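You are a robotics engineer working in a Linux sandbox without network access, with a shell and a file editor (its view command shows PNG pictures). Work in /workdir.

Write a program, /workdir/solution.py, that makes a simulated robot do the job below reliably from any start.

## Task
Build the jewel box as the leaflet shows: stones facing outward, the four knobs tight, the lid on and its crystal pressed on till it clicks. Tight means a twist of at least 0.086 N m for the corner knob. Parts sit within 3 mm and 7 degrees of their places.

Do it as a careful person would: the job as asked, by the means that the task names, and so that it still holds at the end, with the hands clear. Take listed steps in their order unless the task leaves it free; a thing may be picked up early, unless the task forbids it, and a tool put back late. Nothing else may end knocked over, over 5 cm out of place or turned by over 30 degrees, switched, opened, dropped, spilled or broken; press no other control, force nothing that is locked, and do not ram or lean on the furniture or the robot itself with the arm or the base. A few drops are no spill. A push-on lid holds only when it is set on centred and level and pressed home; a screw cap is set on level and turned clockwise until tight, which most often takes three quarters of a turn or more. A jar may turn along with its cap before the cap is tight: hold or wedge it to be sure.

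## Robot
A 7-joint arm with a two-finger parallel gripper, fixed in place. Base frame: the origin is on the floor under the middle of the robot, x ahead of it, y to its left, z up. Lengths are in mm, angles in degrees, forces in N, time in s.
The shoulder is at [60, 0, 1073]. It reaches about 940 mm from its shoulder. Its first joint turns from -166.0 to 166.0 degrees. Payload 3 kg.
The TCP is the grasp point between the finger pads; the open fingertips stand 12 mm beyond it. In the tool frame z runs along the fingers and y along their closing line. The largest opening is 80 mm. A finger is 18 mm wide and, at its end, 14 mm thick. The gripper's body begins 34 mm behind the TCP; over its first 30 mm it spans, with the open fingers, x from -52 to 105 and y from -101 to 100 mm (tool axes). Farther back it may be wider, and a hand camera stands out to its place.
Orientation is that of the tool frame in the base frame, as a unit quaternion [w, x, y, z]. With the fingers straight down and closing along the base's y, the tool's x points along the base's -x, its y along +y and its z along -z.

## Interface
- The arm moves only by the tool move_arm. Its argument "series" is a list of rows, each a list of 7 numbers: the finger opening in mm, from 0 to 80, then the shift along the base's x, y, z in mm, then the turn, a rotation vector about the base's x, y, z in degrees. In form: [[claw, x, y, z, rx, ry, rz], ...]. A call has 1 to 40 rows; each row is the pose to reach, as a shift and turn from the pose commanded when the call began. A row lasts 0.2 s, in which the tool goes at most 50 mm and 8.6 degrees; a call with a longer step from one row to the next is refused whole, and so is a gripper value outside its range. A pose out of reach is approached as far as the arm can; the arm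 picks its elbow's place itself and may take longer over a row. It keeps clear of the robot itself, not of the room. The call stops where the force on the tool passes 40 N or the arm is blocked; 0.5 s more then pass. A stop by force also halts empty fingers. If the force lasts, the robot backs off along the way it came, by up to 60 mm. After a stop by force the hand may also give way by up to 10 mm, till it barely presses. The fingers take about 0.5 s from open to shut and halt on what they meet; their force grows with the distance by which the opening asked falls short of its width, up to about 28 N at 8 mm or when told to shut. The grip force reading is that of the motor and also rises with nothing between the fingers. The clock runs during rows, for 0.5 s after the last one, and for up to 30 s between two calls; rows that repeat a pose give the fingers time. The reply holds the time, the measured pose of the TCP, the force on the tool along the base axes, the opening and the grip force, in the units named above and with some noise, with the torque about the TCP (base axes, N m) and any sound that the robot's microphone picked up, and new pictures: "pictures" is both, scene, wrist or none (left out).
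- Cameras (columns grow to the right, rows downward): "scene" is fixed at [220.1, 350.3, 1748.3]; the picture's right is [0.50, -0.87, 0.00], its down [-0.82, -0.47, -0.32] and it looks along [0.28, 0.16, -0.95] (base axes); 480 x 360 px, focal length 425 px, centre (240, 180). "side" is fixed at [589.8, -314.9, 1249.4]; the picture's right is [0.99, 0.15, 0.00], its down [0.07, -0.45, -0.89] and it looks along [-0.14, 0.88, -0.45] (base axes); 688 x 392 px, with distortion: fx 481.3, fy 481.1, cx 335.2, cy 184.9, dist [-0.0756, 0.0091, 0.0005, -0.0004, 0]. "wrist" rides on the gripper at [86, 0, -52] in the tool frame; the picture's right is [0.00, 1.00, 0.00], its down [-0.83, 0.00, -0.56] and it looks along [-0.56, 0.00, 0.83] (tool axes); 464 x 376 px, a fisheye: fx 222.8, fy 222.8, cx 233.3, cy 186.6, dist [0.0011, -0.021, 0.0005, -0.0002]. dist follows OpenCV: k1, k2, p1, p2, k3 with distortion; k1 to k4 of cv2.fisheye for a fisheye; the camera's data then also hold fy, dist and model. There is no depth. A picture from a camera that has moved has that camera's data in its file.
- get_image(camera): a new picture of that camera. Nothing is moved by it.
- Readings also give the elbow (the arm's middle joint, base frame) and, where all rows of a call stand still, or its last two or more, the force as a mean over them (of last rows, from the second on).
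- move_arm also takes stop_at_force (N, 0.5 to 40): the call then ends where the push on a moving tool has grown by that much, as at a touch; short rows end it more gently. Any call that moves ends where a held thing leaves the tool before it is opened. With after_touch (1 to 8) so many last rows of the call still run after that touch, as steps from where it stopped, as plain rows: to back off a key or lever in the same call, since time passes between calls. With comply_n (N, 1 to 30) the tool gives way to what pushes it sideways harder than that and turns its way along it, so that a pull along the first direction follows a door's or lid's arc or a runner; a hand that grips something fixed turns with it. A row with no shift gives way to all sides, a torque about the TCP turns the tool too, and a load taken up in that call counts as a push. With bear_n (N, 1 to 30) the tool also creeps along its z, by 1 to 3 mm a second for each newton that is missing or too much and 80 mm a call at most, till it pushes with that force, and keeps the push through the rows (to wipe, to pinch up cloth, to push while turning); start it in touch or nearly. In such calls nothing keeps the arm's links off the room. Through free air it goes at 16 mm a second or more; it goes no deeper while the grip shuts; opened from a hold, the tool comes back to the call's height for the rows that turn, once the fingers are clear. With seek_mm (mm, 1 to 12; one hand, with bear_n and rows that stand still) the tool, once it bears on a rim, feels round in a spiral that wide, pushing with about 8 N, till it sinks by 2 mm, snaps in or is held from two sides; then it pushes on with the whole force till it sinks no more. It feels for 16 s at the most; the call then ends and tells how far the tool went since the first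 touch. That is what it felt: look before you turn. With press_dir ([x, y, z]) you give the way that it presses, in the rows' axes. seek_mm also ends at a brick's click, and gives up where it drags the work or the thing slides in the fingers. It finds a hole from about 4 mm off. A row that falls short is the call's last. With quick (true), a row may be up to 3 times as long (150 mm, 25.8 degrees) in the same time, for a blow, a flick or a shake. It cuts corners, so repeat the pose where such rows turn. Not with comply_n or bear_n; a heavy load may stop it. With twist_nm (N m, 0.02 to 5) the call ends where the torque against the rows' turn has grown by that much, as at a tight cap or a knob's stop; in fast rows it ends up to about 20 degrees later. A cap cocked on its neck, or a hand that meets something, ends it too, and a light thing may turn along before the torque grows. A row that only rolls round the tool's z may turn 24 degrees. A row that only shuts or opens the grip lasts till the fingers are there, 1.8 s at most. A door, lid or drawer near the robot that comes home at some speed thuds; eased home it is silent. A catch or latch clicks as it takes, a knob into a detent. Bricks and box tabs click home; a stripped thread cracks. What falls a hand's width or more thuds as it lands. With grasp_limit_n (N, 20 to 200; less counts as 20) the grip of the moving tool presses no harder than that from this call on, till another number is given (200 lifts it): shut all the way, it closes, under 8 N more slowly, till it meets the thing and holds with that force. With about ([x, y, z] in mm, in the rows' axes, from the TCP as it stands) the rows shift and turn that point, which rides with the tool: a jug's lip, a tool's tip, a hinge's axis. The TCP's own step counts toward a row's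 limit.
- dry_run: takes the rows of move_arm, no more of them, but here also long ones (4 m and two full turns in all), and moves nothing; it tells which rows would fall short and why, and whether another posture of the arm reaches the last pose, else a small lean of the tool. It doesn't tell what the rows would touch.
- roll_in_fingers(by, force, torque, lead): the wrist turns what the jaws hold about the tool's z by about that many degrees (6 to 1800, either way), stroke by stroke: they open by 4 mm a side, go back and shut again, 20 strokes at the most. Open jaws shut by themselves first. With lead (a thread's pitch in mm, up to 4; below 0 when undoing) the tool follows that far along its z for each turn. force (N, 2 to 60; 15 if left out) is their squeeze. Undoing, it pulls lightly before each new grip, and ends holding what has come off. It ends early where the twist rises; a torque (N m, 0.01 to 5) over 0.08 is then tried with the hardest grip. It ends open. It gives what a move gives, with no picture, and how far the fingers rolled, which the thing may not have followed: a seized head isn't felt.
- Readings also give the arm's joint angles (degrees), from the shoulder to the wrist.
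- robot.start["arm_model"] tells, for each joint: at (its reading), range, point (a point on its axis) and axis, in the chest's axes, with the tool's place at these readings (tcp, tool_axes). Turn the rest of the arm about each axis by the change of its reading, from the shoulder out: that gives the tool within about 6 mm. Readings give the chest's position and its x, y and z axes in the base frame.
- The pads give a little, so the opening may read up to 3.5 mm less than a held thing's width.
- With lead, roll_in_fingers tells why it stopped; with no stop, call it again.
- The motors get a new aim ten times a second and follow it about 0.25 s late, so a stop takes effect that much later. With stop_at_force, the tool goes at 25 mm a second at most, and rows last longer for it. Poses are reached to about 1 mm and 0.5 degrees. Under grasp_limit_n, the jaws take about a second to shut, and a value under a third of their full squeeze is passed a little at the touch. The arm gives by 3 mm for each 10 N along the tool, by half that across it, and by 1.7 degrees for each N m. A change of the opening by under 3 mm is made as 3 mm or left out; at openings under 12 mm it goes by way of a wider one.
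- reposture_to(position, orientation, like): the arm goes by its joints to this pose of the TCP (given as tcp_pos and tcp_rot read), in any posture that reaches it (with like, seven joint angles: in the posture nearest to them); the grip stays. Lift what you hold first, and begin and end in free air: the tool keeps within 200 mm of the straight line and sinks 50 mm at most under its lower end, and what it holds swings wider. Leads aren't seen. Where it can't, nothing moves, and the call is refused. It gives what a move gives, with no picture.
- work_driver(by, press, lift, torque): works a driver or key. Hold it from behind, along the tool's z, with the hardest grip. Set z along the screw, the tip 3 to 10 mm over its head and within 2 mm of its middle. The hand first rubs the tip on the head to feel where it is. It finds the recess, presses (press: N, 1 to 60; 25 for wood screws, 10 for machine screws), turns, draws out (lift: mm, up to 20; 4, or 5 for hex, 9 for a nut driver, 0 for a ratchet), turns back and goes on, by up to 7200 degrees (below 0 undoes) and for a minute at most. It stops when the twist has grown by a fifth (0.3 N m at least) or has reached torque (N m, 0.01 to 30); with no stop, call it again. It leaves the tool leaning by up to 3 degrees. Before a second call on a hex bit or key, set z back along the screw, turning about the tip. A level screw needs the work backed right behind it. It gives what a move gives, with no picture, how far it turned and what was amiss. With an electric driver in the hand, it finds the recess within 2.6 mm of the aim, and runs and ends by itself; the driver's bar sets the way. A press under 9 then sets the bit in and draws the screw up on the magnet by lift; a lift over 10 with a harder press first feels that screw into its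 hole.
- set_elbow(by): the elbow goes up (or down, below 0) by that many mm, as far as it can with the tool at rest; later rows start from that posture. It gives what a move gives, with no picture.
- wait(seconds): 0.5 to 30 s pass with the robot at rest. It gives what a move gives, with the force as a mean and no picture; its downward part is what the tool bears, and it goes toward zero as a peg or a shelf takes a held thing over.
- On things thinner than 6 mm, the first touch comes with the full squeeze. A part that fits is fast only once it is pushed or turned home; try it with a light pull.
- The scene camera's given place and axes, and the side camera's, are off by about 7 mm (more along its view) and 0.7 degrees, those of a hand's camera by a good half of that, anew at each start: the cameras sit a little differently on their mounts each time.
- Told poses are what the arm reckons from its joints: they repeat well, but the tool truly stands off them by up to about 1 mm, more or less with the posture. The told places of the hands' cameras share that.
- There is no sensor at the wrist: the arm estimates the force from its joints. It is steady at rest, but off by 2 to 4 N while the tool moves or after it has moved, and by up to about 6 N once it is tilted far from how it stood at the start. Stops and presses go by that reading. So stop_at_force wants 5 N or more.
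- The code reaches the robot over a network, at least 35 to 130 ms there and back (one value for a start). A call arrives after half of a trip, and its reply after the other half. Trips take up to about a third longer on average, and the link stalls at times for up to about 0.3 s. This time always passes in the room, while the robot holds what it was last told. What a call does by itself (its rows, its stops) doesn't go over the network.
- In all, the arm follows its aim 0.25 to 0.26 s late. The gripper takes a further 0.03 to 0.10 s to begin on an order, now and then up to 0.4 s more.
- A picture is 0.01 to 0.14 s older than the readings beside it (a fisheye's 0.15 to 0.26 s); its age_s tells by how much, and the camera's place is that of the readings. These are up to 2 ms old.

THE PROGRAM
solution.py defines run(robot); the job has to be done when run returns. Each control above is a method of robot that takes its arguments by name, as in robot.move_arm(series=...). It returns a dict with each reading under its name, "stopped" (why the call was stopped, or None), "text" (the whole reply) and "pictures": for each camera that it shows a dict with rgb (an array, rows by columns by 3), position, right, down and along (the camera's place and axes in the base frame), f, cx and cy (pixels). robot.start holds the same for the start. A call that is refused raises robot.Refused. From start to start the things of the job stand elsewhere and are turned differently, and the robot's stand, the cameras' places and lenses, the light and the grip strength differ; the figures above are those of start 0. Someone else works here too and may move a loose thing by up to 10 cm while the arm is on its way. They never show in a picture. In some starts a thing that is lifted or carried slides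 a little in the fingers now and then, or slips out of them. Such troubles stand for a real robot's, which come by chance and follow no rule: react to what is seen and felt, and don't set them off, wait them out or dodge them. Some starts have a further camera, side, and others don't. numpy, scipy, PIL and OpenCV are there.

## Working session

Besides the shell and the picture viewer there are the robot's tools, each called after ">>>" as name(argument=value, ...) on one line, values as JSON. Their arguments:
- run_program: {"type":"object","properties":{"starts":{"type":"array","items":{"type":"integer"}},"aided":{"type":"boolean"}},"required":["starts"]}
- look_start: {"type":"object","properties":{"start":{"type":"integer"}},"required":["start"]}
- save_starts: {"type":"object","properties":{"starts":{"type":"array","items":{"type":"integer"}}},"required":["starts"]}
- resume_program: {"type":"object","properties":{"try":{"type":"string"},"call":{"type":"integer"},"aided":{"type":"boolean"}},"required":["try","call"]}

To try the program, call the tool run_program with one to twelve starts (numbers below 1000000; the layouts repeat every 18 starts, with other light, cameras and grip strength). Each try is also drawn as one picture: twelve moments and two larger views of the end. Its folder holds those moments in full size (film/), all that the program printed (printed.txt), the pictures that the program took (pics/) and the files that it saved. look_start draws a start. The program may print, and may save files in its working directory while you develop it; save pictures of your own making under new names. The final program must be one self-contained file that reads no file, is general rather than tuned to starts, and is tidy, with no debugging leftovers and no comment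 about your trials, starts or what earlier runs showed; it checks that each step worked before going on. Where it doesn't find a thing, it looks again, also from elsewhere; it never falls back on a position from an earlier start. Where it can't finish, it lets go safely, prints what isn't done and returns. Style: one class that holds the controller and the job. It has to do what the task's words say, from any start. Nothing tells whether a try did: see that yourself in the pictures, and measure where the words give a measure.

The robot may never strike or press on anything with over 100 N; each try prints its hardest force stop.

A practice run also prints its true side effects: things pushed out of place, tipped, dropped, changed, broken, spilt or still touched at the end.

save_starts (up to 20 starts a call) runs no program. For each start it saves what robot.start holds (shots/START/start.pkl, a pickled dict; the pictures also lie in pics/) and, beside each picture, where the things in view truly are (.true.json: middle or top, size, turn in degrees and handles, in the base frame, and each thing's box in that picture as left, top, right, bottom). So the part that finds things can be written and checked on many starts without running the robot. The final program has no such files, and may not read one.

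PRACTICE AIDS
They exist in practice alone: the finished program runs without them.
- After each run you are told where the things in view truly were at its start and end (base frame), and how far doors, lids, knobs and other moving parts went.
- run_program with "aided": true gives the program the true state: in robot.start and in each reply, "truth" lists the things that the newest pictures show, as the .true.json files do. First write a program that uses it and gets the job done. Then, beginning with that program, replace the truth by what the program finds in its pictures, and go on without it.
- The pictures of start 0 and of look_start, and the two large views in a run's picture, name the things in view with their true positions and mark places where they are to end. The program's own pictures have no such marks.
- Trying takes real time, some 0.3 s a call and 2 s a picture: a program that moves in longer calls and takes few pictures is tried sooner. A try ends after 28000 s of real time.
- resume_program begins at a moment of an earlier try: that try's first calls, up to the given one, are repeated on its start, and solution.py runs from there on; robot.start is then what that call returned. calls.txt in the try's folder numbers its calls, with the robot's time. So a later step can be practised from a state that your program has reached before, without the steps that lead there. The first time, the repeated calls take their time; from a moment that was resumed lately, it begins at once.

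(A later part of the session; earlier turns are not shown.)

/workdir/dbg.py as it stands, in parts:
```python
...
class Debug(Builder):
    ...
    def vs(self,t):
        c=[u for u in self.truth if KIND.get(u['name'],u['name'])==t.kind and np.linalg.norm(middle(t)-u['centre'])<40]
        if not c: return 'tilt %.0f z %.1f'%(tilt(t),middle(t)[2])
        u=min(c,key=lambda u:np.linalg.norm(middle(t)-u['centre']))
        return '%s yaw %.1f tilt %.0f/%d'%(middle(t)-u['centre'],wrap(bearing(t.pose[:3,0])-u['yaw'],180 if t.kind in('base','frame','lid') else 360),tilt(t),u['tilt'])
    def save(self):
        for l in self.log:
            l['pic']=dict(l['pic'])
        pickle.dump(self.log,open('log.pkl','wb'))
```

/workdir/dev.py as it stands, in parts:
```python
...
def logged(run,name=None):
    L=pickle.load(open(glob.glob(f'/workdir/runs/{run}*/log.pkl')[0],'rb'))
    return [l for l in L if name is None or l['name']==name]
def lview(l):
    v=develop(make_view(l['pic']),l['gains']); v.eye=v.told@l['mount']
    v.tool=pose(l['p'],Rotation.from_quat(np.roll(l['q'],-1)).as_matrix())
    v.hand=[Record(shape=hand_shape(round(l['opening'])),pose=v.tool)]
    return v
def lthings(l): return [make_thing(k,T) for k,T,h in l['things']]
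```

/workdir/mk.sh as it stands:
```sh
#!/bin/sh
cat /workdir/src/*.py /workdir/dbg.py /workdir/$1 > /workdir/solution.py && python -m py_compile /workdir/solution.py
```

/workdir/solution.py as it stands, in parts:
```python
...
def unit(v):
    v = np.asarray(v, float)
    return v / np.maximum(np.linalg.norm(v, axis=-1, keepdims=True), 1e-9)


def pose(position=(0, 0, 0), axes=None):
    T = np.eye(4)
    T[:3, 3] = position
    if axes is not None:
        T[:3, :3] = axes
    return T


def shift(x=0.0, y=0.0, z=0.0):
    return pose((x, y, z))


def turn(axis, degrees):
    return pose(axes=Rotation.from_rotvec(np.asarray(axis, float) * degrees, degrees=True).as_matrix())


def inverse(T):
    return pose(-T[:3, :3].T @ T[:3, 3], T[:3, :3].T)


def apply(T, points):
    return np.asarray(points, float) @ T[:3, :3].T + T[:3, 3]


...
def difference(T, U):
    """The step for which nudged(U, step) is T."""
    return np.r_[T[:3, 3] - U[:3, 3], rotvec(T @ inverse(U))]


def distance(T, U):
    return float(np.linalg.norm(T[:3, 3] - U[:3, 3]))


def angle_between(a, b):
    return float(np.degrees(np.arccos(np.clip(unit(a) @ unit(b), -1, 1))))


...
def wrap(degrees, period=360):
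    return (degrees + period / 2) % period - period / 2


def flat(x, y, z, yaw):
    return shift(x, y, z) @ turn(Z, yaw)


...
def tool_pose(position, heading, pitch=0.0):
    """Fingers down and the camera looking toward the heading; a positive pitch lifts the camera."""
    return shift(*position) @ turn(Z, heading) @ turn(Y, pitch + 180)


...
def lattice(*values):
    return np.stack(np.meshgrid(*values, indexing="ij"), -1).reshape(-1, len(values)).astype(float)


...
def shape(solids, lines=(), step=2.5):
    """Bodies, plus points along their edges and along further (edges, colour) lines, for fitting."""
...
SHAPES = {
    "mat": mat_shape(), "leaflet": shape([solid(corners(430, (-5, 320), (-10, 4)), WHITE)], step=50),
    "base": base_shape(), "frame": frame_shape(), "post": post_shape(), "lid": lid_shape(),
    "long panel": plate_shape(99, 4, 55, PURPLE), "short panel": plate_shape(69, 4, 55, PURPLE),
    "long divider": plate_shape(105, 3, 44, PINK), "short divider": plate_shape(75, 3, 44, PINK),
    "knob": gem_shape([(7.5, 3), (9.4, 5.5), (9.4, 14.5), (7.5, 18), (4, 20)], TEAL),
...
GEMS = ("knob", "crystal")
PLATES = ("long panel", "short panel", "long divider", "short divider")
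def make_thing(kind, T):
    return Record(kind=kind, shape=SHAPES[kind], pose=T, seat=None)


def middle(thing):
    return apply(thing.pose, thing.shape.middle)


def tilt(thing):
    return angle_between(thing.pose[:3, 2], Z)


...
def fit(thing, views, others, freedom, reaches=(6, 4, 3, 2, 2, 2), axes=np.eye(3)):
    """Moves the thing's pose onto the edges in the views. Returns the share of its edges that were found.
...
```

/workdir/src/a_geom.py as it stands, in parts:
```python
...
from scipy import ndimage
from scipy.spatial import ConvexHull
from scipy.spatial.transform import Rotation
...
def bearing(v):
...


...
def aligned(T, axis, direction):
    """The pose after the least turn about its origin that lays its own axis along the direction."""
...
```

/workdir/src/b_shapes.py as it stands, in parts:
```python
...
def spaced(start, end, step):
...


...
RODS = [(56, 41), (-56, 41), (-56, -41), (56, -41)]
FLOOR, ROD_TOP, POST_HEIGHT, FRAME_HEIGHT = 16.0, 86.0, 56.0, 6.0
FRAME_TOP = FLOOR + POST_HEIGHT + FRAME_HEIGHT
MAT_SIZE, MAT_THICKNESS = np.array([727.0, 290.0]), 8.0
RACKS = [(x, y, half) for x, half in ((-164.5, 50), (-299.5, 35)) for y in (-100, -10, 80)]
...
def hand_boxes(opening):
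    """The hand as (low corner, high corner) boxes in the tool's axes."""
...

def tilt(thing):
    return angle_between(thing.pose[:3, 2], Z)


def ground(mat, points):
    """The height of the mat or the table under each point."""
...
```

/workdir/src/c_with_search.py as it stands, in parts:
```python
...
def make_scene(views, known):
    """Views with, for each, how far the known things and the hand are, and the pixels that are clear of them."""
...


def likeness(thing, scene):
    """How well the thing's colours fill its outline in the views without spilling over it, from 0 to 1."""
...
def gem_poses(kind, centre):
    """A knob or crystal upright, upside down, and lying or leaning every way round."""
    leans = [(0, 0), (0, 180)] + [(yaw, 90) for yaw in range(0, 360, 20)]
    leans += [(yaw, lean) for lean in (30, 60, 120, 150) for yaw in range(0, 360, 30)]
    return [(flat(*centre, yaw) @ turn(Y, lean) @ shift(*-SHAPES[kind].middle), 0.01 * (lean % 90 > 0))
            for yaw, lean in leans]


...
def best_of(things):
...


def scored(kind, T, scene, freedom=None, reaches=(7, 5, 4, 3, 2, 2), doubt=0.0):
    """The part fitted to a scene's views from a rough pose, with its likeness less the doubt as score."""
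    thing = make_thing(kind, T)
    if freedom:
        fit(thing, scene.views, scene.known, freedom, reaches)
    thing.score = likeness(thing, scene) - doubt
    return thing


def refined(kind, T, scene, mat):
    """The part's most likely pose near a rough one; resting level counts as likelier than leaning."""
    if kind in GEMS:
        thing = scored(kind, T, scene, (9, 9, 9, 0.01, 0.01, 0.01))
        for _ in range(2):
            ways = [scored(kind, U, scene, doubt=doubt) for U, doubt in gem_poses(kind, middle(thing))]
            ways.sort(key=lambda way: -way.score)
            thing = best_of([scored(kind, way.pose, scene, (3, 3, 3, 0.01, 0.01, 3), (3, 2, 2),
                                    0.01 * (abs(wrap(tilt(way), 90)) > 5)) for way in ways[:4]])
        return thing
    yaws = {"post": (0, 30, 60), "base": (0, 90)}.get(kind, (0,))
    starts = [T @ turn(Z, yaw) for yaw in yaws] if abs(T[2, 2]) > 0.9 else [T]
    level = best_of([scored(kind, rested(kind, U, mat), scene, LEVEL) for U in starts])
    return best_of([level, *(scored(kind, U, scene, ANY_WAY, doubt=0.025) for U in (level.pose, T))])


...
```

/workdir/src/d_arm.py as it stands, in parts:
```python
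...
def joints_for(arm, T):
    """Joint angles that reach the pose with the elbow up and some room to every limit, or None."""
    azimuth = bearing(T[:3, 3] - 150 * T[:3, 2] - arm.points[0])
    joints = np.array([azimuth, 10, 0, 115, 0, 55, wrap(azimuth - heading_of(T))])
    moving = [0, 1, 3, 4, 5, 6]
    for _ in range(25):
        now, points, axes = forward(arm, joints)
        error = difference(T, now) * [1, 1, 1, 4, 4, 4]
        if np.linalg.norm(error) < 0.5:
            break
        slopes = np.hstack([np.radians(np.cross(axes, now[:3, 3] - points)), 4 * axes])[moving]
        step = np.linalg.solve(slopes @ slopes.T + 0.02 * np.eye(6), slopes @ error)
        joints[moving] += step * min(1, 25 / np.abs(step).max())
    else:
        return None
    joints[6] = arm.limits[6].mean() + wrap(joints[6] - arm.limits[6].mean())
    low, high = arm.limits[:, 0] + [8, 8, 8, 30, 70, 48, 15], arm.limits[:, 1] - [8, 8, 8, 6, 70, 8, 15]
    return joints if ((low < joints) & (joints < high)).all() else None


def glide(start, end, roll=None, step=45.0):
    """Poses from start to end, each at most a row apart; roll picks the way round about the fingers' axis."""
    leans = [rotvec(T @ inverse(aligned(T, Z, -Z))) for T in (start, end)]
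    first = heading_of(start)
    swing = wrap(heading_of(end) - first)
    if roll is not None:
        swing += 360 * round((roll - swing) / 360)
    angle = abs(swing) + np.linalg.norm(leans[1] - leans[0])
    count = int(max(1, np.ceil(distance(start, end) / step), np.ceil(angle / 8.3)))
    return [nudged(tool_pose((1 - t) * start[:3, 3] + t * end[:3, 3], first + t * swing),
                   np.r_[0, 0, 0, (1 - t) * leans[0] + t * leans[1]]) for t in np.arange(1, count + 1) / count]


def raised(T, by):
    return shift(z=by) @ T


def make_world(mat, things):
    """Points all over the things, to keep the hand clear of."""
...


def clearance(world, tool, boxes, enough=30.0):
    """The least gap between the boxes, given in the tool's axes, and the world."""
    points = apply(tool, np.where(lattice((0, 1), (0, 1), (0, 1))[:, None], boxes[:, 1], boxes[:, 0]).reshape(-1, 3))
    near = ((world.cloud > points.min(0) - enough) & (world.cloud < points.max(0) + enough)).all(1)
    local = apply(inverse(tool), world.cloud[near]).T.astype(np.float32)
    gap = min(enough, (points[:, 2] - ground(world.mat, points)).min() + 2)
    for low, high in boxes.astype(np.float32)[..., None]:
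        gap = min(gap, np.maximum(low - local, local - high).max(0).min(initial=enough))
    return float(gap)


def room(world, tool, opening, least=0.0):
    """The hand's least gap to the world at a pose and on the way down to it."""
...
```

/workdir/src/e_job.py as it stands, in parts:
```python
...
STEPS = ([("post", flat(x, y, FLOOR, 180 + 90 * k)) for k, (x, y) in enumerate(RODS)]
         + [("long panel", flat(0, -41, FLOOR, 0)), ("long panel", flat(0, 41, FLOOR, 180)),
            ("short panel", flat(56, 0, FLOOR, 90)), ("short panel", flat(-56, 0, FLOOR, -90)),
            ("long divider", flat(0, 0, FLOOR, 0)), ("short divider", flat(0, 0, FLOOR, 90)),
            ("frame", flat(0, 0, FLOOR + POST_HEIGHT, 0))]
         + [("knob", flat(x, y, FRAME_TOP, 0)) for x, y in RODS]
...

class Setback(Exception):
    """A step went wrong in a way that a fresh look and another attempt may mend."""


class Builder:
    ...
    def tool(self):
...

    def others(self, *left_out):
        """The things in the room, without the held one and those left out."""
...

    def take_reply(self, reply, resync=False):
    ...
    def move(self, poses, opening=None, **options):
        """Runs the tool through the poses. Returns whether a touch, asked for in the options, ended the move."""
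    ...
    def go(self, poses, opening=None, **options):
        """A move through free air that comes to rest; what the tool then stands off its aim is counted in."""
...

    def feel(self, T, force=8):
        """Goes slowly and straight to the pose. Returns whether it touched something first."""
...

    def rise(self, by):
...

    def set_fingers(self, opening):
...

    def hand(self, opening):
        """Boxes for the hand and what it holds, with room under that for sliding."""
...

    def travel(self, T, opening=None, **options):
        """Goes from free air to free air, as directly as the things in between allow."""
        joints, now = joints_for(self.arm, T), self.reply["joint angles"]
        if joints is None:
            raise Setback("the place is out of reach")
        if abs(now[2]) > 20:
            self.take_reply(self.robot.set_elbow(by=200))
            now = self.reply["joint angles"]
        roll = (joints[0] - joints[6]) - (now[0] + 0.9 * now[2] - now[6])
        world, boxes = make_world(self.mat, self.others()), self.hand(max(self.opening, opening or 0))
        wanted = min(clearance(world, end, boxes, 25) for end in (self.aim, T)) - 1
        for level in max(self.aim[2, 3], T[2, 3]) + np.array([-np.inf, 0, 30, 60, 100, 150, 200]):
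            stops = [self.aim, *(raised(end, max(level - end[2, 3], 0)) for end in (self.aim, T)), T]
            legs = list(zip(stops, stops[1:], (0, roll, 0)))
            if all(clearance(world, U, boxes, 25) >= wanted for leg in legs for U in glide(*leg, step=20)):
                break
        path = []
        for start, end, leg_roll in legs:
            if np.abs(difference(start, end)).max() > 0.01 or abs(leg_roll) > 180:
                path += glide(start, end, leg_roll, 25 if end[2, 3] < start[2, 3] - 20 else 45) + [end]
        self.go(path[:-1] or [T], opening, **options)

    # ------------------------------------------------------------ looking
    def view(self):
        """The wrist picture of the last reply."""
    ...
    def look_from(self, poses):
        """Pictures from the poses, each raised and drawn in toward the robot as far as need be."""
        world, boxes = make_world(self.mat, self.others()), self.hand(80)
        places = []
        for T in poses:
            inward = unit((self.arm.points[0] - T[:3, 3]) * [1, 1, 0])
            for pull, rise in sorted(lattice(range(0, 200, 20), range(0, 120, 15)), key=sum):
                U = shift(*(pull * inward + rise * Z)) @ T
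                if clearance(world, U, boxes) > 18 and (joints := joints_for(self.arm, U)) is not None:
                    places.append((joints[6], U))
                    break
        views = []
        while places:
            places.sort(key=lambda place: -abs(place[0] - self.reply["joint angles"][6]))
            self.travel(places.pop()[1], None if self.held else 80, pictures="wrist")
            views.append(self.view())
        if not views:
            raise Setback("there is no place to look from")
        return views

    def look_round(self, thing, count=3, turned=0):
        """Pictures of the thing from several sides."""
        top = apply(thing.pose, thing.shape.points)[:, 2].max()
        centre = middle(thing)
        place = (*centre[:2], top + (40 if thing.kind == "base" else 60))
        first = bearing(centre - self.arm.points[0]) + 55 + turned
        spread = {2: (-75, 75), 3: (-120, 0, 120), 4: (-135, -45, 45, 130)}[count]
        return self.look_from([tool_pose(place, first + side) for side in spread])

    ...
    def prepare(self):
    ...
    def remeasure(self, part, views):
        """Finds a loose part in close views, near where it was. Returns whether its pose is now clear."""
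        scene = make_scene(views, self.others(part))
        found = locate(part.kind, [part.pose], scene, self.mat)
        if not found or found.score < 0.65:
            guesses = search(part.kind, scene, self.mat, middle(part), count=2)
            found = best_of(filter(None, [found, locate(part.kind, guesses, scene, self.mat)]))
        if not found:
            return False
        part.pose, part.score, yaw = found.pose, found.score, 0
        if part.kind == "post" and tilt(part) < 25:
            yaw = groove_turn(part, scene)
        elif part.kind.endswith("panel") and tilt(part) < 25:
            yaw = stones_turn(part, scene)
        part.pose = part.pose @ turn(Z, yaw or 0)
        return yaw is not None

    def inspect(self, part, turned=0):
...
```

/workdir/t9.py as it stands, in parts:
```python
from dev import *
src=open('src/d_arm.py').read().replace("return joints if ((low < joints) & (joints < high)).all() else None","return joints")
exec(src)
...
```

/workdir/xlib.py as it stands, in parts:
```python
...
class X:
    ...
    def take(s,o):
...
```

```bash
cd /workdir
python - <<'E'
s=open('src/d_arm.py').read()
s=s.replace("low, high = arm.limits[:, 0] + [8, 8, 8, 30, 70, 48, 15], arm.limits[:, 1] - [8, 8, 8, 6, 70, 8, 15]","low, high = arm.limits[:, 0] + [8, 8, 8, 32, 35, 15, 15], arm.limits[:, 1] - [8, 8, 8, 5, 35, 8, 15]")
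s=s.replace('''def glide(''','''def strain(joints):
    """A cost for postures near the joints' ends or near a straight wrist; about 1 is still harmless."""
    beyond = [(55 - joints[3]) / 10, (joints[3] - 160) / 4, (abs(joints[4]) - 60) / 25, (15 - joints[5]) / 10,
              (abs(joints[6] + 45) - 90) / 30]
    return float(np.maximum(beyond, 0).sum())


def glide(''')
open('src/d_arm.py','w').write(s)

s=open('src/c_with_search.py').read()
s=s.replace('''    leans = [(0, 0), (0, 180)] + [(yaw, 90) for yaw in range(0, 360, 20)]
    leans += [(yaw, lean) for lean in (30, 60, 120, 150) for yaw in range(0, 360, 30)]
    return [(flat(*centre, yaw) @ turn(Y, lean) @ shift(*-SHAPES[kind].middle), 0.01 * (lean % 90 > 0))
            for yaw, lean in leans]''','''    ways = [(0, 360, 0), (180, 360, 0), (90, 15, 0), (118, 20, 0.005), (150, 30, 0.015), (55, 30, 0.015), (25, 45, 0.04)]
    return [(flat(*centre, yaw) @ turn(Y, lean) @ shift(*-SHAPES[kind].middle), doubt)
            for lean, step, doubt in ways for yaw in range(0, 360, step)]''')
s=s.replace('"""A knob or crystal upright, upside down, and lying or leaning every way round."""','"""A knob or crystal on its foot, its head or any facet, or leaning, each with how unlikely that is."""')
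s=s.replace('''            thing = best_of([scored(kind, way.pose, scene, (3, 3, 3, 0.01, 0.01, 3), (3, 2, 2),
                                    0.01 * (abs(wrap(tilt(way), 90)) > 5)) for way in ways[:4]])''','''            thing = best_of([scored(kind, way.pose, scene, (3, 3, 3, 0.01, 0.01, 3), (3, 2, 2), way.doubt)
                             for way in ways[:4]])''')
s=s.replace("    thing.score = likeness(thing, scene) - doubt\n","    thing.score, thing.doubt = likeness(thing, scene) - doubt, doubt\n")
open('src/c_with_search.py','w').write(s)

s=open('src/e_job.py').read()
s=s.replace('''            inward = unit((self.arm.points[0] - T[:3, 3]) * [1, 1, 0])
''','''            outward = (T[:3, 3] - self.arm.points[0]) * [1, 1, 0]
            easier = unit(outward) * np.sign(550 - np.linalg.norm(outward))
''').replace("pull * inward","pull * easier").replace("each raised and drawn in toward the robot as far as need be","each raised and drawn into easier reach as far as need be")
s=s.replace('''        self.go(path[:-1] or [T], opening, **options)
''','''        self.go(path[:-1] or [T], opening, **options)
''')
s=s.replace('''

class Setback''','''
WIDTHS = {"post": 20, "long panel": 4, "short panel": 4, "long divider": 3, "short divider": 3, "frame": 19.5,
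          "knob": 18.6, "lid": 17.5, "crystal": 21.3}
PAD = 3.5  # from the TCP to the middle of the pads, along the fingers


def pinch(point, heading, pitch=0.0):
    """The tool's pose with the middle of the pads at the point."""
    return tool_pose(point, heading, pitch) @ shift(z=-PAD)


def grasps(kind):
    """Tool poses in the axes of an upright part, each with a cost."""
    if kind == "frame":
        rails = [((0, side * 41.25, 3), heading, 0) for side in (1, -1) for heading in (0, 180)]
        rails += [((side * 56.25, 0, 3), heading, 3) for side in (1, -1) for heading in (90, -90)]
        return [(pinch(point, heading), cost) for point, heading, cost in rails]
    if kind in GEMS:
        return [(pinch((0, 0, 12), heading), 0) for heading in range(0, 360, 30)]
    if kind == "lid":
        options = lattice([0], [19.5], range(0, 360, 30), [0, -12, 12])
    elif kind == "post":
        options = lattice([0], [42.5], range(0, 360, 90), [0, -12, 12, -24, 24])
    else:
        top = SHAPES[kind].size[2] - (10.5 if "panel" in kind else 7.5)
        options = lattice([0, -16, 16], [top], [0, 180], [0, -10, 10, -20, 20, -30, 30])
    return [(pinch((x, 0, z), heading, pitch), abs(x) / 10 + abs(pitch) / 6) for x, z, heading, pitch in options]


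def equal_turns(kind):
    """Turns about its own upright axis after which a part is the same."""
    step = 30 if kind in GEMS else 360 if kind == "post" or "panel" in kind else 180
    return [turn(Z, yaw) for yaw in range(0, 360, step)]


def misfit(thing, target):
    """How far the part's middle is from where it would be at the target, and by what angle it is turned from it."""
    off = np.linalg.norm(middle(thing) - apply(target, thing.shape.middle))
    if thing.kind in GEMS:
        return off, angle_between(thing.pose[:3, 2], target[:3, 2])
    return off, min(np.linalg.norm(difference(thing.pose, target @ T)[3:]) for T in equal_turns(thing.kind))


class Setback''')
s+='''
    def check_base(self, views):
        """Corrects the base's pose from close views. Returns whether it still stands about where it did."""
        mounted = [part for part in self.parts if part.seat is not None]
        trial = make_thing("base", self.base.pose)
        quality = fit(trial, views, self.others(self.base), (2, 2, 0.01, 0.01, 0.01, 1), (5, 3, 2, 2))
        self.note("base", quality, difference(trial.pose, self.base.pose)[[0, 1, 5]])
        if quality < 0.15:
            return False
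        self.base.pose = trial.pose
        for part in mounted:
            part.pose = self.base.pose @ part.seat
        return True

    def note(self, *words):
        pass

    # ------------------------------------------------------------ handling

    def effort(self, world, T, opening):
        """A cost for having the hand at a pose; infinite where it is out of reach or would touch something."""
        gap = room(world, T, opening, 1.0)
        postures = [joints_for(self.arm, U) for U in (T, raised(T, 70))] if gap >= 1.0 else [None]
        if any(joints is None for joints in postures):
            return np.inf
        return max(map(strain, postures)) + 2 * max(0, 4 - gap) + 0.1 * (8 - gap)

    def plan_install(self, part, target):
        """The grasp and the part's pose at its seat that are easiest together, or None."""
        width, best = WIDTHS[part.kind], (np.inf, None)
        source = make_world(self.mat, self.others())
        goal = make_world(self.mat, self.others(part))
        for G, cost in sorted(grasps(part.kind), key=lambda option: option[1]):
            if cost < best[0]:
                cost += self.effort(source, part.pose @ G, width + 14)
            for T in equal_turns(part.kind):
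                if cost < best[0] and (total := cost + self.effort(goal, target @ T @ G, width + 9)) < best[0]:
                    best = total, (G, T)
        self.note("plan", best[0])
        return best[1]

    def pick(self, part, G):
        """Takes the part with the tool at G in its axes, and lifts it clear of its neighbours."""
        width = WIDTHS[part.kind]
        top = apply(part.pose, part.shape.points)[:, 2].max()
        above = raised(part.pose @ G, max(top + 28 - (part.pose @ G)[2, 3], 30))
        self.travel(above, width + 14, pictures="wrist")
        scene = make_scene([self.view()], self.others(part))
        check = scored(part.kind, part.pose, scene, (2, 2, 0.01, 0.01, 0.01, 2), (4, 3, 2))
        self.note("pre", check.score, difference(check.pose, part.pose)[[0, 1, 5]])
        if check.score < 0.3 or distance(check.pose, part.pose) > 3:
            raise Setback(f"the {part.kind} is no longer where it was seen")
        if self.feel(part.pose @ G, 10):
            raise Setback(f"the fingers met something on the way to the {part.kind}")
        self.move([self.aim])
        self.set_fingers(0)
        if not width - 3.5 < self.reply["opening"] < width + 2:
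            raise Setback(f"the fingers did not close properly on the {part.kind}")
        along = (inverse(self.tool) @ part.pose @ G)[:3, 3] * [part.kind in ("post", "frame", *PLATES), 0, 1]
        self.held, self.grip = part, shift(*along) @ inverse(G)
        self.go(glide(self.aim, raised(self.aim, 20), step=7) + glide(raised(self.aim, 20), raised(self.aim, 60), step=20))

    def check_grip(self, view):
        """Measures where the held part sits between the pads."""
        part, axes = self.held, self.tool[:3, :3]
        if self.reply["opening"] < WIDTHS[part.kind] - 3.5 or self.reply["opening"] < 1:
            raise Setback(f"the {part.kind} is no longer in the fingers")
        bare = Record(**{**vars(view), "hand": view.hand[:1]})
        scene = make_scene([bare], [])
        as_was = scored(part.kind, part.pose, scene)
        slid = []
        for drop in (0, 4, 8, 12, 17):
            trial = make_thing(part.kind, raised(part.pose, -drop))
            fit(trial, [bare], [], (1, 0.01, 8, 0.01, 3, 0.01), (5, 4, 3, 2, 2), axes)
            slid.append(scored(part.kind, trial.pose, scene))
        found = best_of(slid)
        self.note("grip", as_was.score, found.score, (difference(found.pose, part.pose).reshape(2, 3) @ axes).ravel()[[0, 2, 4]])
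        if found.score > as_was.score + 0.03 and distance(found.pose, part.pose) > 2:
            self.grip, part.pose = inverse(self.tool) @ found.pose, found.pose

    def let_go(self):
        part = self.held
        self.held = None
        self.set_fingers(WIDTHS[part.kind] + 9)
        top = apply(part.pose, part.shape.points)[:, 2].max()
        self.rise(max(top + 35 - self.aim[2, 3], 35))

    def carry_to(self, seat):
        """Brings the held part over its seat, with both measured afresh."""
        part = self.held
        clear = max(apply(t.pose, t.shape.points)[:, 2].max() for t in self.parts if t is self.base or t.seat is not None)
        height = clear + 14 - (self.base.pose @ seat)[2, 3]
        self.travel(raised(self.base.pose @ seat, height + 14) @ inverse(self.grip), pictures="wrist")
        self.check_grip(self.view())
        if not self.check_base([self.view()]):
            raise Setback("the base is no longer where it was seen")
        self.go(glide(self.aim, raised(self.base.pose @ seat, height - 8) @ inverse(self.grip), step=10))

    def lower_into(self, seat):
        """Lowers the held part until it bears on something. Returns how far it is then short of its seat."""
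        target = self.base.pose @ seat
        self.feel(raised(target, -4) @ inverse(self.grip), 8)
        short = self.held.pose[2, 3] - target[2, 3]
        self.note("lower", short, difference(self.held.pose, target)[[0, 1, 5]], self.reply["wrist_force"])
        return short

    def insert(self, seat):
        short = self.lower_into(seat)
        for _ in range(3):
            if short < 2:
                return
            self.move([self.aim] * 3, bear_n=10, seek_mm=3)
            self.note("seek", self.reply["text"][:300])
            short = self.held.pose[2, 3] - (self.base.pose @ seat)[2, 3]
        raise Setback(f"the {self.held.kind} does not go into its place")

    def screw(self, seat):
        self.lower_into(seat)
        for _ in range(3):
            self.take_reply(self.robot.roll_in_fingers(by=1800, torque=0.12, lead=1.0), resync=True)
            self.note("roll", self.held.pose[2, 3] - (self.base.pose @ seat)[2, 3], self.reply["text"][:600])
            break

    def press(self, seat):
        self.lower_into(seat)
        self.move([self.aim] * 8, bear_n=28)
        self.note("press", self.held.pose[2, 3] - (self.base.pose @ seat)[2, 3], self.reply["text"][:600])

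    def verify(self, part, seat):
        """Looks whether the part sits in its seat."""
        views = self.look_round(self.base, 2)
        self.check_base(views)
        target, scene = self.base.pose @ seat, make_scene(views, self.others(part))
        seated = scored(part.kind, target, scene)
        found = best_of([scored(part.kind, raised(target, by), scene, (3, 3, 9, 2, 2, 3), (4, 3, 2, 2)) for by in (0, 5, 10)])
        self.note("verify", seated.score, found.score, difference(found.pose, target))
        part.seat, part.pose = seat, target

    def install(self, kind, seat):
        loose = [part for part in self.parts if part.kind == kind and part.seat is None]
        part = min(loose, key=lambda p: tilt(p) // 20 * 1000 + distance(p.pose, self.base.pose))
        if not self.inspect(part):
            raise Setback(f"the {kind} is not to be made out")
        if tilt(part) > 20:
            raise Setback("lying")
        plan = self.plan_install(part, self.base.pose @ seat)
        if not plan:
            raise Setback("no plan")
        G, seat = plan[0], seat @ plan[1]
        self.pick(part, G)
        self.carry_to(seat)
        {"knob": self.screw, "crystal": self.press}.get(kind, self.insert)(seat)
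        self.let_go()
        self.verify(part, seat)
'''
open('src/e_job.py','w').write(s)
s=open('dbg.py').read()
s+='''    def note(self,*words):
        f=lambda w: '%.2f'%w if isinstance(w,(float,np.floating)) else str(np.array(w) if isinstance(w,list) else w).replace('\\n',' | ')
        extra=' TRUE '+self.vs(self.held) if self.held and words[0] in ('grip','lower') and self.truth else ''
        print('%4.0f'%self.reply['time'],*map(f,words),extra,file=OUT,flush=True)
OUT=open('out.txt','w')
'''
open('dbg.py','w').write(s)
E
cat > x5.py <<'E'
def run(robot):
    b=Debug(robot)
    try:
        b.prepare()
        b.note('mount',difference(b.mount,np.eye(4)),'base',b.vs(b.base),'parts',len(b.parts),'t',round(time.time()-b.t0))
        for k,(kind,seat) in enumerate(STEPS):
            b.tag='%s:%d'%(kind,k); b.note('==',b.tag)
            b.install(kind,seat)
    except Exception: traceback.print_exc(file=OUT)
    b.save(); print('time',b.reply['time'],round(time.time()-b.t0))
E
sh mk.sh x5.py
```

```text
(no output)
```

>>> run_program(starts=[3], aided=true)

```text
start 3: the program ran to its end; ended at 578 s after 232 calls; force stops 0; side effects: none; picture: runs/011_start3/film.png
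truly, at the start (base frame, mm): marble base middle [496.0, 458.0, 791.0], turned -44.0 degrees; corner post middle [656.0, 170.0, 776.0], turned 41.0 degrees; corner post middle [618.0, 501.0, 768.0], turned 18.0 degrees; corner post middle [598.0, 252.0, 776.0], turned 53.0 degrees; corner post middle [326.0, 399.0, 776.0], turned 37.0 degrees; long panel middle [259.0, 450.0, 776.0], turned -44.0 degrees; short panel middle [224.0, 608.0, 776.0], turned -44.0 degrees; long panel middle [321.0, 515.0, 776.0], turned -44.0 degrees; short panel middle [286.0, 673.0, 776.0], turned -44.0 degrees; long divider middle [384.0, 580.0, 770.0], turned -44.0 degrees; short divider middle [161.0, 543.0, 770.0], turned -44.0 degrees; jewel box lid middle [388.0, 293.0, 762.0], turned 96.0 degrees; top frame middle [703.0, 259.0, 763.0], turned -44.0 degrees; corner knob middle [565.0, 511.0, 750.0], turned 135.0 degrees; corner knob middle [646.0, 131.0, 758.0], turned -38.0 degrees; corner knob middle [535.0, 245.0, 758.0], turned 151.0 degrees
truly, at the end (base frame, mm): marble base middle [496.0, 458.0, 791.0], turned -44.0 degrees; corner post middle [508.0, 390.0, 793.0], turned 45.0 degrees; corner post middle [564.0, 449.0, 793.0], turned 137.0 degrees; corner post middle [427.0, 467.0, 793.0], turned -42.0 degrees; corner post middle [484.0, 527.0, 793.0], turned -133.0 degrees; long panel middle [524.0, 488.0, 793.0], turned 136.0 degrees; short panel middle [456.0, 498.0, 793.0], turned -134.0 degrees; long panel middle [468.0, 429.0, 793.0], turned -44.0 degrees; short panel middle [536.0, 419.0, 793.0], turned 46.0 degrees; long divider middle [496.0, 458.0, 787.0], turned -44.0 degrees; short divider middle [496.0, 458.0, 787.0], turned -134.0 degrees; jewel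 box lid middle [388.0, 293.0, 762.0], turned 96.0 degrees; top frame middle [497.0, 459.0, 824.0], turned -44.0 degrees; corner knob middle [565.0, 511.0, 750.0], turned 135.0 degrees; corner knob middle [646.0, 131.0, 758.0], turned -38.0 degrees; corner knob middle [535.0, 245.0, 758.0], turned 151.0 degrees
time 577.6 428
```

```bash
cd /workdir && cut -c1-420 runs/011_start3/out.txt
```

```text
  48 mount [-1.9  3.   3.1  0.   0.   0.1] base [-0.2  0.2 -0.6] yaw -0.1 tilt 0/0 parts 18 t 46 
  48 == post:0 
  84 plan 0.10 
  87 pre 0.84 [ 0.2  0.2 -0.1] 
  98 grip 0.86 0.85 [ 0.8 -0.6 -0. ]  TRUE [-0.6  0.8 -0.7] yaw 0.5 tilt 0/0
  98 base 0.59 [ 0.   0.5 -0. ] 
 104 lower 0.91 [-0.2  0.6 -0. ] [0.9 0.6 2. ]  TRUE [-0.6  0.6 -0.7] yaw -0.2 tilt 0/0
 114 base 0.60 [ 0.  -0.3  0.2] 
 114 verify 0.52 0.52 [ 0.1 -0.1  1.4  0.1  0.1 -0.1] 
 114 == post:1 
 125 plan 1.78 
 129 pre 0.82 [-0.4  0.5  0.5] 
 141 grip 0.83 0.83 [-1.  -0.8 -0.1]  TRUE [-1.   0.3 -0.5] yaw -0.2 tilt 0/0
 141 base 0.61 [-0.9 -0.6 -0.8] 
 147 lower 1.30 [-1.1  0.4  0.2] [-0.3  0.8  1.7]  TRUE [-0.9  0.7 -0.4] yaw 0.4 tilt 0/0
 160 base 0.59 [0.7 0.7 0.6] 
 160 verify 0.78 0.80 [-1.   0.1  1.8  0.4  1.1  0.5] 
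 160 == post:2 
 171 plan 0.10 
 179 pre 0.84 [-0.5  0.4  0.4] 
 189 grip 0.60 0.82 [-0.3 13.8  0.4]  TRUE [-0.9 -0.1 13.8] yaw 0.2 tilt 0/0
 189 base 0.59 [-0.1 -0.9  0.2] 
 194 lower 1.54 [0.1 0.2 0.2] [0.4 0.2 0.6]  TRUE [-0.2  0.2 -0.1] yaw 0.3 tilt 0/0
 204 base 0.57 [ 0.4  0.8 -0.2] 
 204 verify 0.70 0.71 [-0.5 -0.3  1.6 -0.   0.2 -0.4] 
 204 == post:3 
 216 plan 0.10 
 224 pre 0.85 [-0.4  0.5  0.8] 
 232 grip 0.84 0.84 [ 0.  -0.7 -0.1]  TRUE [ 0.4 -0.4 -0.5] yaw -0.3 tilt 0/0
 232 base 0.59 [ 0.5 -0.1 -0. ] 
 238 lower 0.81 [-0.2 -0.1 -0.2] [-0.2 -0.6  0.9]  TRUE [-0.  -0.2 -0.7] yaw 0.7 tilt 0/0
 250 base 0.55 [-0.5  0.1 -0. ] 
 250 verify 0.70 0.72 [ 0.2 -0.1  1.6  0.3 -0.4 -0.8] 
 250 == long panel:4 
 260 plan 0.10 
 266 pre 0.68 [ 0.7 -0.6 -0. ] 
 274 grip 0.69 0.70 [ 1.5 -0.4 -0.4]  TRUE [ 0.5 -0.  -1.1] yaw -0.2 tilt 0/0
 274 base 0.50 [-0.1  0.1 -0. ] 
 280 lower 0.65 [0.9 0.3 0. ] [0.8 0.9 0. ]  TRUE [ 0.1  0.3 -1.4] yaw -0.2 tilt 0/0
 290 base 0.59 [-0.1  0.   0.1] 
 290 verify 0.64 0.64 [ 0.3  0.3  0.3  0.5 -0.5 -0.3] 
 290 == long panel:5 
 306 plan 1.62 
 313 pre 0.60 [ 1.1 -0.9  0.1] 
 326 grip 0.67 0.69 [ 1.   6.4 -0.6]  TRUE [-0.9  0.7 -0.3] yaw 0.2 tilt 0/0
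 326 base 0.49 [-0.2  0.2 -0.1] 
 332 lower 1.06 [ 0.  -0.1 -0.1] [0.6 0.  1.5]  TRUE [ 0.2 -0.2 -1.1] yaw -0.3 tilt 0/0
 344 base 0.58 [ 0.5 -0.1  0.1] 
 344 verify 0.48 0.48 [ 0.3  0.3 -0.   0.5  0.5  0.1] 
 344 == short panel:6 
 357 plan 1.75 
 364 pre 0.54 [ 0.9 -0.8  0.2] 
 374 grip 0.76 0.77 [ 1.3 -0.6 -1.6]  TRUE [ 0.4  0.1 -1.2] yaw -0.1 tilt 0/0
 374 base 0.53 [-0.4 -0.   0.2] 
 380 lower 1.07 [-0.1  0.1  0.3] [ 0.3 -0.5 -1. ]  TRUE [ 0.1  0.7 -1. ] yaw 0.4 tilt 0/0
 390 base 0.54 [ 0.2  0.  -0.1] 
 390 verify 0.44 0.44 [-1.9 -0.2  2.1  0.4  2.  -0.4] 
 390 == short panel:7 
 402 plan 0.10 
 408 pre 0.57 [ 1.2 -0.9  0.1] 
 418 grip 0.71 0.77 [ 0.  12.4  0.7]  TRUE [-0.1 -0.3 -1. ] yaw -0.3 tilt 0/0
 418 base 0.51 [-0.5 -0.1 -0.4] 
 423 lower -3.45 [ 0.1  0.5 -0. ] [ 0.2  0.4 -0.3]  TRUE [ -0.5   0.1 -12.6] yaw 0.5 tilt 0/1
 434 base 0.50 [0.9 0.2 0.3] 
 434 verify 0.39 0.40 [ 0.9  0.8  2.8  0.9 -0.2 -1.1] 
 434 == long divider:8 
 447 plan 0.40 
 454 pre 0.73 [ 0.5 -0.3 -0.1] 
 462 grip 0.63 0.64 [ 1.4 -1.5  1.8]  TRUE [-0.   0.4 -0.2] yaw -0.2 tilt 0/0
 462 base 0.37 [-0.7 -0.3  0.1] 
 468 lower 1.31 [-0.8  0.6  0. ] [0.7 0.4 0.4]  TRUE [-0.1 -0.1 -0.3] yaw -0.0 tilt 0/0
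 479 base 0.53 [ 0.4  0.1 -0.1] 
 479 verify 0.88 0.90 [ 0.3  0.5  3.8 -0.3  0.2 -0.2] 
 479 == short divider:9 
 491 plan 3.15 
 496 pre 0.75 [ 0.4 -0.7 -0.1] 
 506 grip 0.67 0.67 [ 1.  -1.   1.7]  TRUE [ 0.1  0.5 -1. ] yaw 0.1 tilt 0/0
 506 base 0.55 [-0.6 -0.3  0.1] 
 512 lower 0.91 [-0.  -0.   0.1] [ 0.8 -0.2  1.3]  TRUE [-0.6 -0.  -0.7] yaw 0.1 tilt 0/0
 522 base 0.52 [ 0.8  0.4 -0.1] 
 522 verify 0.92 0.93 [-0.5 -0.5  5.5 -0.5 -0.4 -0.1] 
 522 == frame:10 
 534 plan 0.25 
 541 pre 0.94 [0.  0.4 0.1] 
 551 grip 0.91 0.91 [-0.2 -0.3  0.1]  TRUE [ 0.2  0.5 -0.2] yaw -0.0 tilt 0/0
 551 base 0.69 [-0.2 -0.3  0.1] 
 554 lower 1.06 [0.4 0.5 0. ] [ 0.3 -0.3 -0.4]  TRUE [ 0.4  0.7 -0.6] yaw -0.0 tilt 0/0
 565 base 0.48 [ 0.2  0.1 -0. ] 
 565 verify 0.83 0.85 [ 0.3  0.3  1.  -0.1  0.1 -0.1] 
 565 == knob:11 
 578 plan inf 
Traceback (most recent call last):
  File "solution.py", line 1338, in run
    b.install(kind,seat)
    ~~~~~~~~~^^^^^^^^^^^
  File "solution.py", line 1294, in install
    raise Setback("no plan")
<run_path>.Setback: no plan
```

```bash
cd /workdir
python - <<'E'
s=open('src/b_shapes.py').read()
s=s.replace("FLOOR, ROD_TOP, POST_HEIGHT, FRAME_HEIGHT = 16.0,","FLOOR, ROD_TOP, POST_HEIGHT, FRAME_HEIGHT = 16.5,")
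open('src/b_shapes.py','w').write(s)
s=open('src/e_job.py').read()
a=s.index("def grasps(kind)"); b=s.index("def equal_turns")
s=s[:a]+'''def grasps(kind):
    """Tool poses in the axes of an upright part, each with a cost; deep, central and straight is cheapest."""
    if kind == "frame":
        rails = [((0, side * 41.25, 3.5), heading, 0) for side in (1, -1) for heading in (0, 180)]
        rails += [((side * 56.25, 0, 3.5), heading, 3) for side in (1, -1) for heading in (90, -90)]
        return [(pinch(point, heading), cost) for point, heading, cost in rails]
    if kind in GEMS:
        return [(pinch((0, 0, 11.5), heading), 0) for heading in range(0, 360, 15)]
    if kind == "lid":
        options = lattice([0], [9], range(0, 360, 30), [0, -12, 12])
    elif kind == "post":
        options = lattice([0], [17, 12], range(0, 360, 90), [0, -12, 12, -24, 24])
    else:
        options = lattice([0, -16, 16], [16, 11, 7], [0, 180], [0, -10, 10, -20, 20, -30, 30])
    top = SHAPES[kind].size[2]
    return [(pinch((x, 0, top - depth), heading, pitch), abs(x) / 10 + abs(pitch) / 6 + (17 - depth) / 4)
            for x, depth, heading, pitch in options]


def regrasps(part, mat):
    """Ways to take a part that can't go in as it lies: tool pose, turn about the closing line, cost."""
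    kind, axis, lean = part.kind, part.pose[:3, 2], tilt(part)
    if lean < 20 and kind not in GEMS:
        return [(part.pose @ G, 0, cost) for G, cost in grasps(kind)]
    if kind == "post":
        outward = mat.pose[:3, :2] @ (apply(inverse(mat.pose), middle(part))[:2] / MAT_SIZE * 2) ** 7
        axis = axis * np.sign(axis @ outward or 1)
    elif kind not in GEMS:
        return []
    headings = range(0, 360, 15) if kind in GEMS else (0, 180)
    options = []
    for heading, pitch, along in lattice(headings, (0, -14, -29, 14, 27, 38, 47), [0] if kind in GEMS else (14, 0)):
        T = pinch(middle(part) + along * axis + Z * (kind in GEMS), bearing(axis) + heading, pitch)
        lowest = hand_corners(T, hand_boxes(WIDTHS[kind] + 14))
        lift = max(0, (ground(mat, lowest) + 1.5 - lowest[:, 2]).max())
        if lift < 7:
            options.append((raised(T, lift), 0, 25 * (lean > 20) + abs(pitch) / 10 + lift / 2 + along / 14))
            if lean > 20 and (heading % 180 == 0 or lean > 170):
                needed = np.degrees(np.arctan2(np.cross(axis, Z) @ T[:3, 1], axis[2]))
                if kind == "post":
                    options.append((raised(T, lift), needed, lift / 2))
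                    continue
                for sign in (1, -1) if lean > 170 else (np.sign(needed),):
                    wanted = sign * (abs(needed) - 85 * (lean > 104))
                    swing = np.clip(wanted, -29 - pitch, 47 - pitch)
                    if abs(wanted - swing) < 26:
                        options.append((raised(T, lift), swing, abs(wanted - swing) / 2 + lift / 2))
    return options


'''+s[b:]
s=s.replace('step = 30 if kind in GEMS','step = 45 if kind in GEMS')
a=s.index("    def pick(")
s=s[:a]+'''    def free_places(self, part):
        """Poses on the mat at which a part can be set down, the roomiest first."""
        if part.kind in PLATES:
            racks = [self.mat.pose @ shift(x, y) for x, y, half in RACKS if (half > 40) == ("long" in part.kind)]
            return [T for T in racks if all(distance(T, other.pose) > 30 for other in self.parts)]
        cloud = make_world(self.mat, self.others(part)).cloud[::3]
        cloud = cloud[cloud[:, 2] > self.mat.pose[2, 3] + 2]
        radius = np.hypot(*part.shape.size[:2]) / 2 if part.kind != "post" else 30
        half = MAT_SIZE / 2 - radius - 8
        spots = apply(self.mat.pose, lattice(spaced(-half[0], half[0], 15), spaced(-half[1], half[1], 15), [0]))
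        gaps = [cKDTree(cloud[cloud[:, 2] > self.mat.pose[2, 3] + height, :2]).query(spots[:, :2])[0] for height in (0, 30)]
        reach = np.linalg.norm((spots - self.arm.points[0])[:, :2], axis=1)
        merit = np.minimum(gaps[0], 50) + np.minimum(gaps[1], 130) / 2 - np.maximum(np.abs(reach - 560) - 110, 0) / 2
        places = []
        for k in np.argsort(-merit):
            if gaps[0][k] > radius + 8 and all(np.linalg.norm(spots[k] - T[:3, 3]) > 40 for T in places):
                places.append(pose(spots[k]))
        return places[:10]

    def plan_regrasp(self, part):
        """The tool's poses for taking the part and for setting it down, better turned or better placed; or None."""
        width, best = WIDTHS[part.kind], (np.inf, None)
        source, goal = make_world(self.mat, self.others()), make_world(self.mat, self.others(part))
        places, tried = self.free_places(part), 0
        for T, swing, cost in sorted(regrasps(part, self.mat), key=lambda option: option[2]):
            if cost >= best[0] or tried > 10 or (cost := cost + self.effort(source, T, width + 14)) >= best[0]:
                continue
            tried += 1
            grip = inverse(T) @ part.pose
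            turned = T @ turn(Y, swing) @ grip
            if not swing and tilt(part) < 20:
                turned = aligned(turned, Z, Z)
            turned = turn(Z, -bearing(turned[:3, 0]) * (part.kind in PLATES)) @ turned
            turned = shift(*-apply(turned, part.shape.middle)) @ turned
            height = max(-apply(turned, part.shape.points)[:, 2].min(),
                         1.5 - hand_corners(turned @ inverse(grip), hand_boxes(width + 14))[:, 2].min())
            if height + apply(turned, part.shape.points)[:, 2].min() > 5:
                continue
            for (rank, place), yaw in itertools.product(enumerate(places), range(0, 360, 180 if part.kind in PLATES else 30)):
                U = place @ flat(0, 0, height, yaw) @ turned @ inverse(grip)
                if cost + rank / 5 < best[0] and (total := cost + rank / 5 + self.effort(goal, U, width + 9)) < best[0]:
                    best = total, (T, U)
                    self.last = swing
        self.note("regrasp", best[0], tilt(part), self.last if best[1] else None)
        return best[1]

    def pick(self, part, T):
        """Takes the part with the tool at the pose, and lifts it clear of its neighbours."""
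        width = WIDTHS[part.kind]
        self.travel(raised(T, max(top_of(part) + 30 - T[2, 3], 30)), width + 14, pictures="wrist")
        scene = make_scene([self.view()], self.others(part))
        check = scored(part.kind, part.pose, scene, (2, 2, 0.01, 0.01, 0.01, 2), (4, 3, 2))
        self.note("pre", check.score, difference(check.pose, part.pose)[[0, 1, 5]])
        if check.score < 0.3 or distance(check.pose, part.pose) > 3:
            raise Setback(f"the {part.kind} is no longer where it was seen")
        if self.feel(T, 10):
            raise Setback(f"the fingers met something on the way to the {part.kind}")
        self.set_fingers(0)
        if not width - 3.5 < self.reply["opening"] < width + 2.5:
            raise Setback(f"the fingers did not close properly on the {part.kind}")
        along = (inverse(self.tool) @ T)[:3, 3] * [part.kind in ("post", "frame", *PLATES), 0, 1]
        self.held, self.grip = part, shift(*along) @ inverse(T) @ part.pose
        self.go(glide(self.aim, raised(self.aim, 20), step=7) + glide(raised(self.aim, 20), raised(self.aim, 70), step=20))

    def measure_slide(self, view):
        """How far the held part seems to have slid down between the pads."""
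        part = self.held
        scene = make_scene([Record(**{**vars(view), "hand": view.hand[:1]})], self.others())
        drops = np.arange(0, 22.0)
        scores = np.array([scored(part.kind, raised(part.pose, -drop), scene).score for drop in drops])
        self.note("grip", drops[scores.argmax()], scores[0], scores.max())
        return drops[scores.argmax()]

    def let_go(self):
        part, self.held = self.held, None
        self.set_fingers(WIDTHS[part.kind] + 9)
        self.rise(max(top_of(part) + 35 - self.aim[2, 3], 35))

    def regrasp(self, part):
        """Takes the part and sets it down upright, or nearer to that, or where it is easier to take."""
        plan = self.plan_regrasp(part)
        if not plan:
            raise Setback(f"there is no way to take the {part.kind}")
        self.pick(part, plan[0])
        self.travel(raised(plan[1], 45))
        self.feel(plan[1], 6)
        self.let_go()

    def carry_to(self, seat):
        """Brings the held part over its seat, with the base measured afresh."""
        top = max(top_of(part) for part in self.parts if part is self.base or part.seat is not None)
        height = top + 28 - (self.base.pose @ seat)[2, 3]
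        self.travel(raised(self.base.pose @ seat, height) @ inverse(self.grip), pictures="wrist")
        self.measure_slide(self.view())
        if not self.check_base([self.view()]):
            raise Setback("the base is no longer where it was seen")
        self.go([raised(self.base.pose @ seat, height) @ inverse(self.grip)])

    def lower_into(self, seat):
        """Lowers the held part until it bears on something. Returns how far it is then short of its seat."""
        target = self.base.pose @ seat
        self.feel(raised(target, -4) @ inverse(self.grip), 8)
        short = self.held.pose[2, 3] - target[2, 3]
        self.note("lower", short, difference(self.held.pose, target)[[0, 1, 5]], self.reply["wrist_force"])
        return short

    def insert(self, seat):
        short = self.lower_into(seat)
        if short > 22:
            raise Setback(f"the {self.held.kind} does not go into its place")

    def screw(self, seat):
        self.lower_into(seat)
        for _ in range(3):
            self.take_reply(self.robot.roll_in_fingers(by=1800, torque=0.12, lead=1.0), resync=True)
            self.note("roll", self.held.pose[2, 3] - (self.base.pose @ seat)[2, 3], self.reply["text"][:900])
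            break

    def press(self, seat):
        self.lower_into(seat)
        self.move([self.aim] * 8, bear_n=28)
        self.note("press", self.held.pose[2, 3] - (self.base.pose @ seat)[2, 3], self.reply["text"][:600])

    def verify(self, part, seat):
        """Looks whether the part sits in its seat."""
        views = self.look_round(self.base, 2)
        self.check_base(views)
        target, scene = self.base.pose @ seat, make_scene(views, self.others(part))
        seated = scored(part.kind, target, scene)
        found = best_of([scored(part.kind, raised(target, by), scene, (3, 3, 9, 2, 2, 3), (4, 3, 2, 2)) for by in (0, 5, 10)])
        self.note("verify", seated.score, found.score, difference(found.pose, target))
        part.seat, part.pose = seat, target

    def install(self, kind, seat):
        loose = [part for part in self.parts if part.kind == kind and part.seat is None]
        part = min(loose, key=lambda p: tilt(p) // 20 * 1000 + distance(p.pose, self.base.pose))
        for _ in range(6):
            if not self.inspect(part):
                raise Setback(f"the {kind} is not to be made out")
            plan = self.plan_install(part, self.base.pose @ seat) if tilt(part) < 20 else None
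            if plan:
                break
            self.regrasp(part)
        else:
            raise Setback(f"the {kind} does not come to stand")
        G, seat = plan[0], seat @ plan[1]
        self.pick(part, part.pose @ G)
        self.carry_to(seat)
        {"knob": self.screw, "crystal": self.press}.get(kind, self.insert)(seat)
        self.let_go()
        self.verify(part, seat)
'''
s=s.replace('''        if part.kind == "post" and tilt(part) < 25:
''','''        if part.kind == "post" and tilt(part) > 155:
            part.pose = part.pose @ shift(z=POST_HEIGHT) @ turn(X, 180)
        if part.kind == "post" and tilt(part) < 25:
''')
s=s.replace('''        top = apply(thing.pose, thing.shape.points)[:, 2].max()
        centre = middle(thing)
        place = (*centre[:2], top + (40''','''        centre = middle(thing)
        place = (*centre[:2], top_of(thing) + (40''')
open('src/e_job.py','w').write(s)
s=open('src/b_shapes.py').read()
s=s.replace('''def tilt(thing):''','''def top_of(thing):
    return apply(thing.pose, thing.shape.points)[:, 2].max()


def tilt(thing):''')
open('src/b_shapes.py','w').write(s)
s=open('src/d_arm.py').read()
s=s.replace('''    points = apply(tool, np.where(lattice((0, 1), (0, 1), (0, 1))[:, None], boxes[:, 1], boxes[:, 0]).reshape(-1, 3))
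''','''    points = hand_corners(tool, boxes)
''').replace('''def clearance(''','''def hand_corners(tool, boxes):
    return apply(tool, np.where(lattice((0, 1), (0, 1), (0, 1))[:, None], boxes[:, 1], boxes[:, 0]).reshape(-1, 3))


def clearance(''')
open('src/d_arm.py','w').write(s)
s=open('src/a_geom.py').read().replace("import ConvexHull","import ConvexHull, cKDTree")
open('src/a_geom.py','w').write(s)
s=open('dbg.py').read()
s=s.replace("OUT=open","""    def state(self):
        return dict(time=self.reply['time'],arm=self.arm,aim=self.aim,opening=self.opening,mount=self.mount,gains=self.gains,mat=self.mat.pose.copy(),leaflet=self.leaflet.pose,
            parts=[(p.kind,p.pose.copy(),p.seat) for p in self.parts])
    def restore(self,s):
        for k in ('arm','aim','opening','mount','gains'): setattr(self,k,s[k])
        self.mat=make_thing('mat',s['mat']); self.leaflet=make_thing('leaflet',s['leaflet']); self.parts=[]
        for k,T,seat in s['parts']: p=make_thing(k,T); p.seat=seat; self.parts.append(p)
        self.base=self.parts[0]
OUT=open""")
open('dbg.py','w').write(s)
E
cat > x5.py <<'E'
def run(robot):
    b=Debug(robot); states={}; first=0
    try:
        if robot.start['time']>0:
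            S=pickle.load(open(RESUME,'rb')); first=min(S,key=lambda k:abs(S[k]['time']-robot.start['time'])); b.restore(S[first])
        else:
            b.prepare()
            b.note('mount',difference(b.mount,np.eye(4)),'base',b.vs(b.base),'parts',len(b.parts),'t',round(time.time()-b.t0))
        for k,(kind,seat) in list(enumerate(STEPS))[first:]:
            b.tag='%s:%d'%(kind,k); b.note('==',b.tag); states[k]=b.state()
            b.install(kind,seat)
    except Exception: traceback.print_exc(file=OUT)
    pickle.dump(states,open('states.pkl','wb'))
    b.save(); print('time',b.reply['time'],round(time.time()-b.t0))
RESUME='/workdir/resume.pkl'
E
sh mk.sh x5.py; head -5 runs/011_start3/calls.txt | cut -c1-200
```

```text
1 5.6 s move_arm
2 9.0 s move_arm
3 11.2 s move_arm
4 13.4 s move_arm
5 16.8 s move_arm
```

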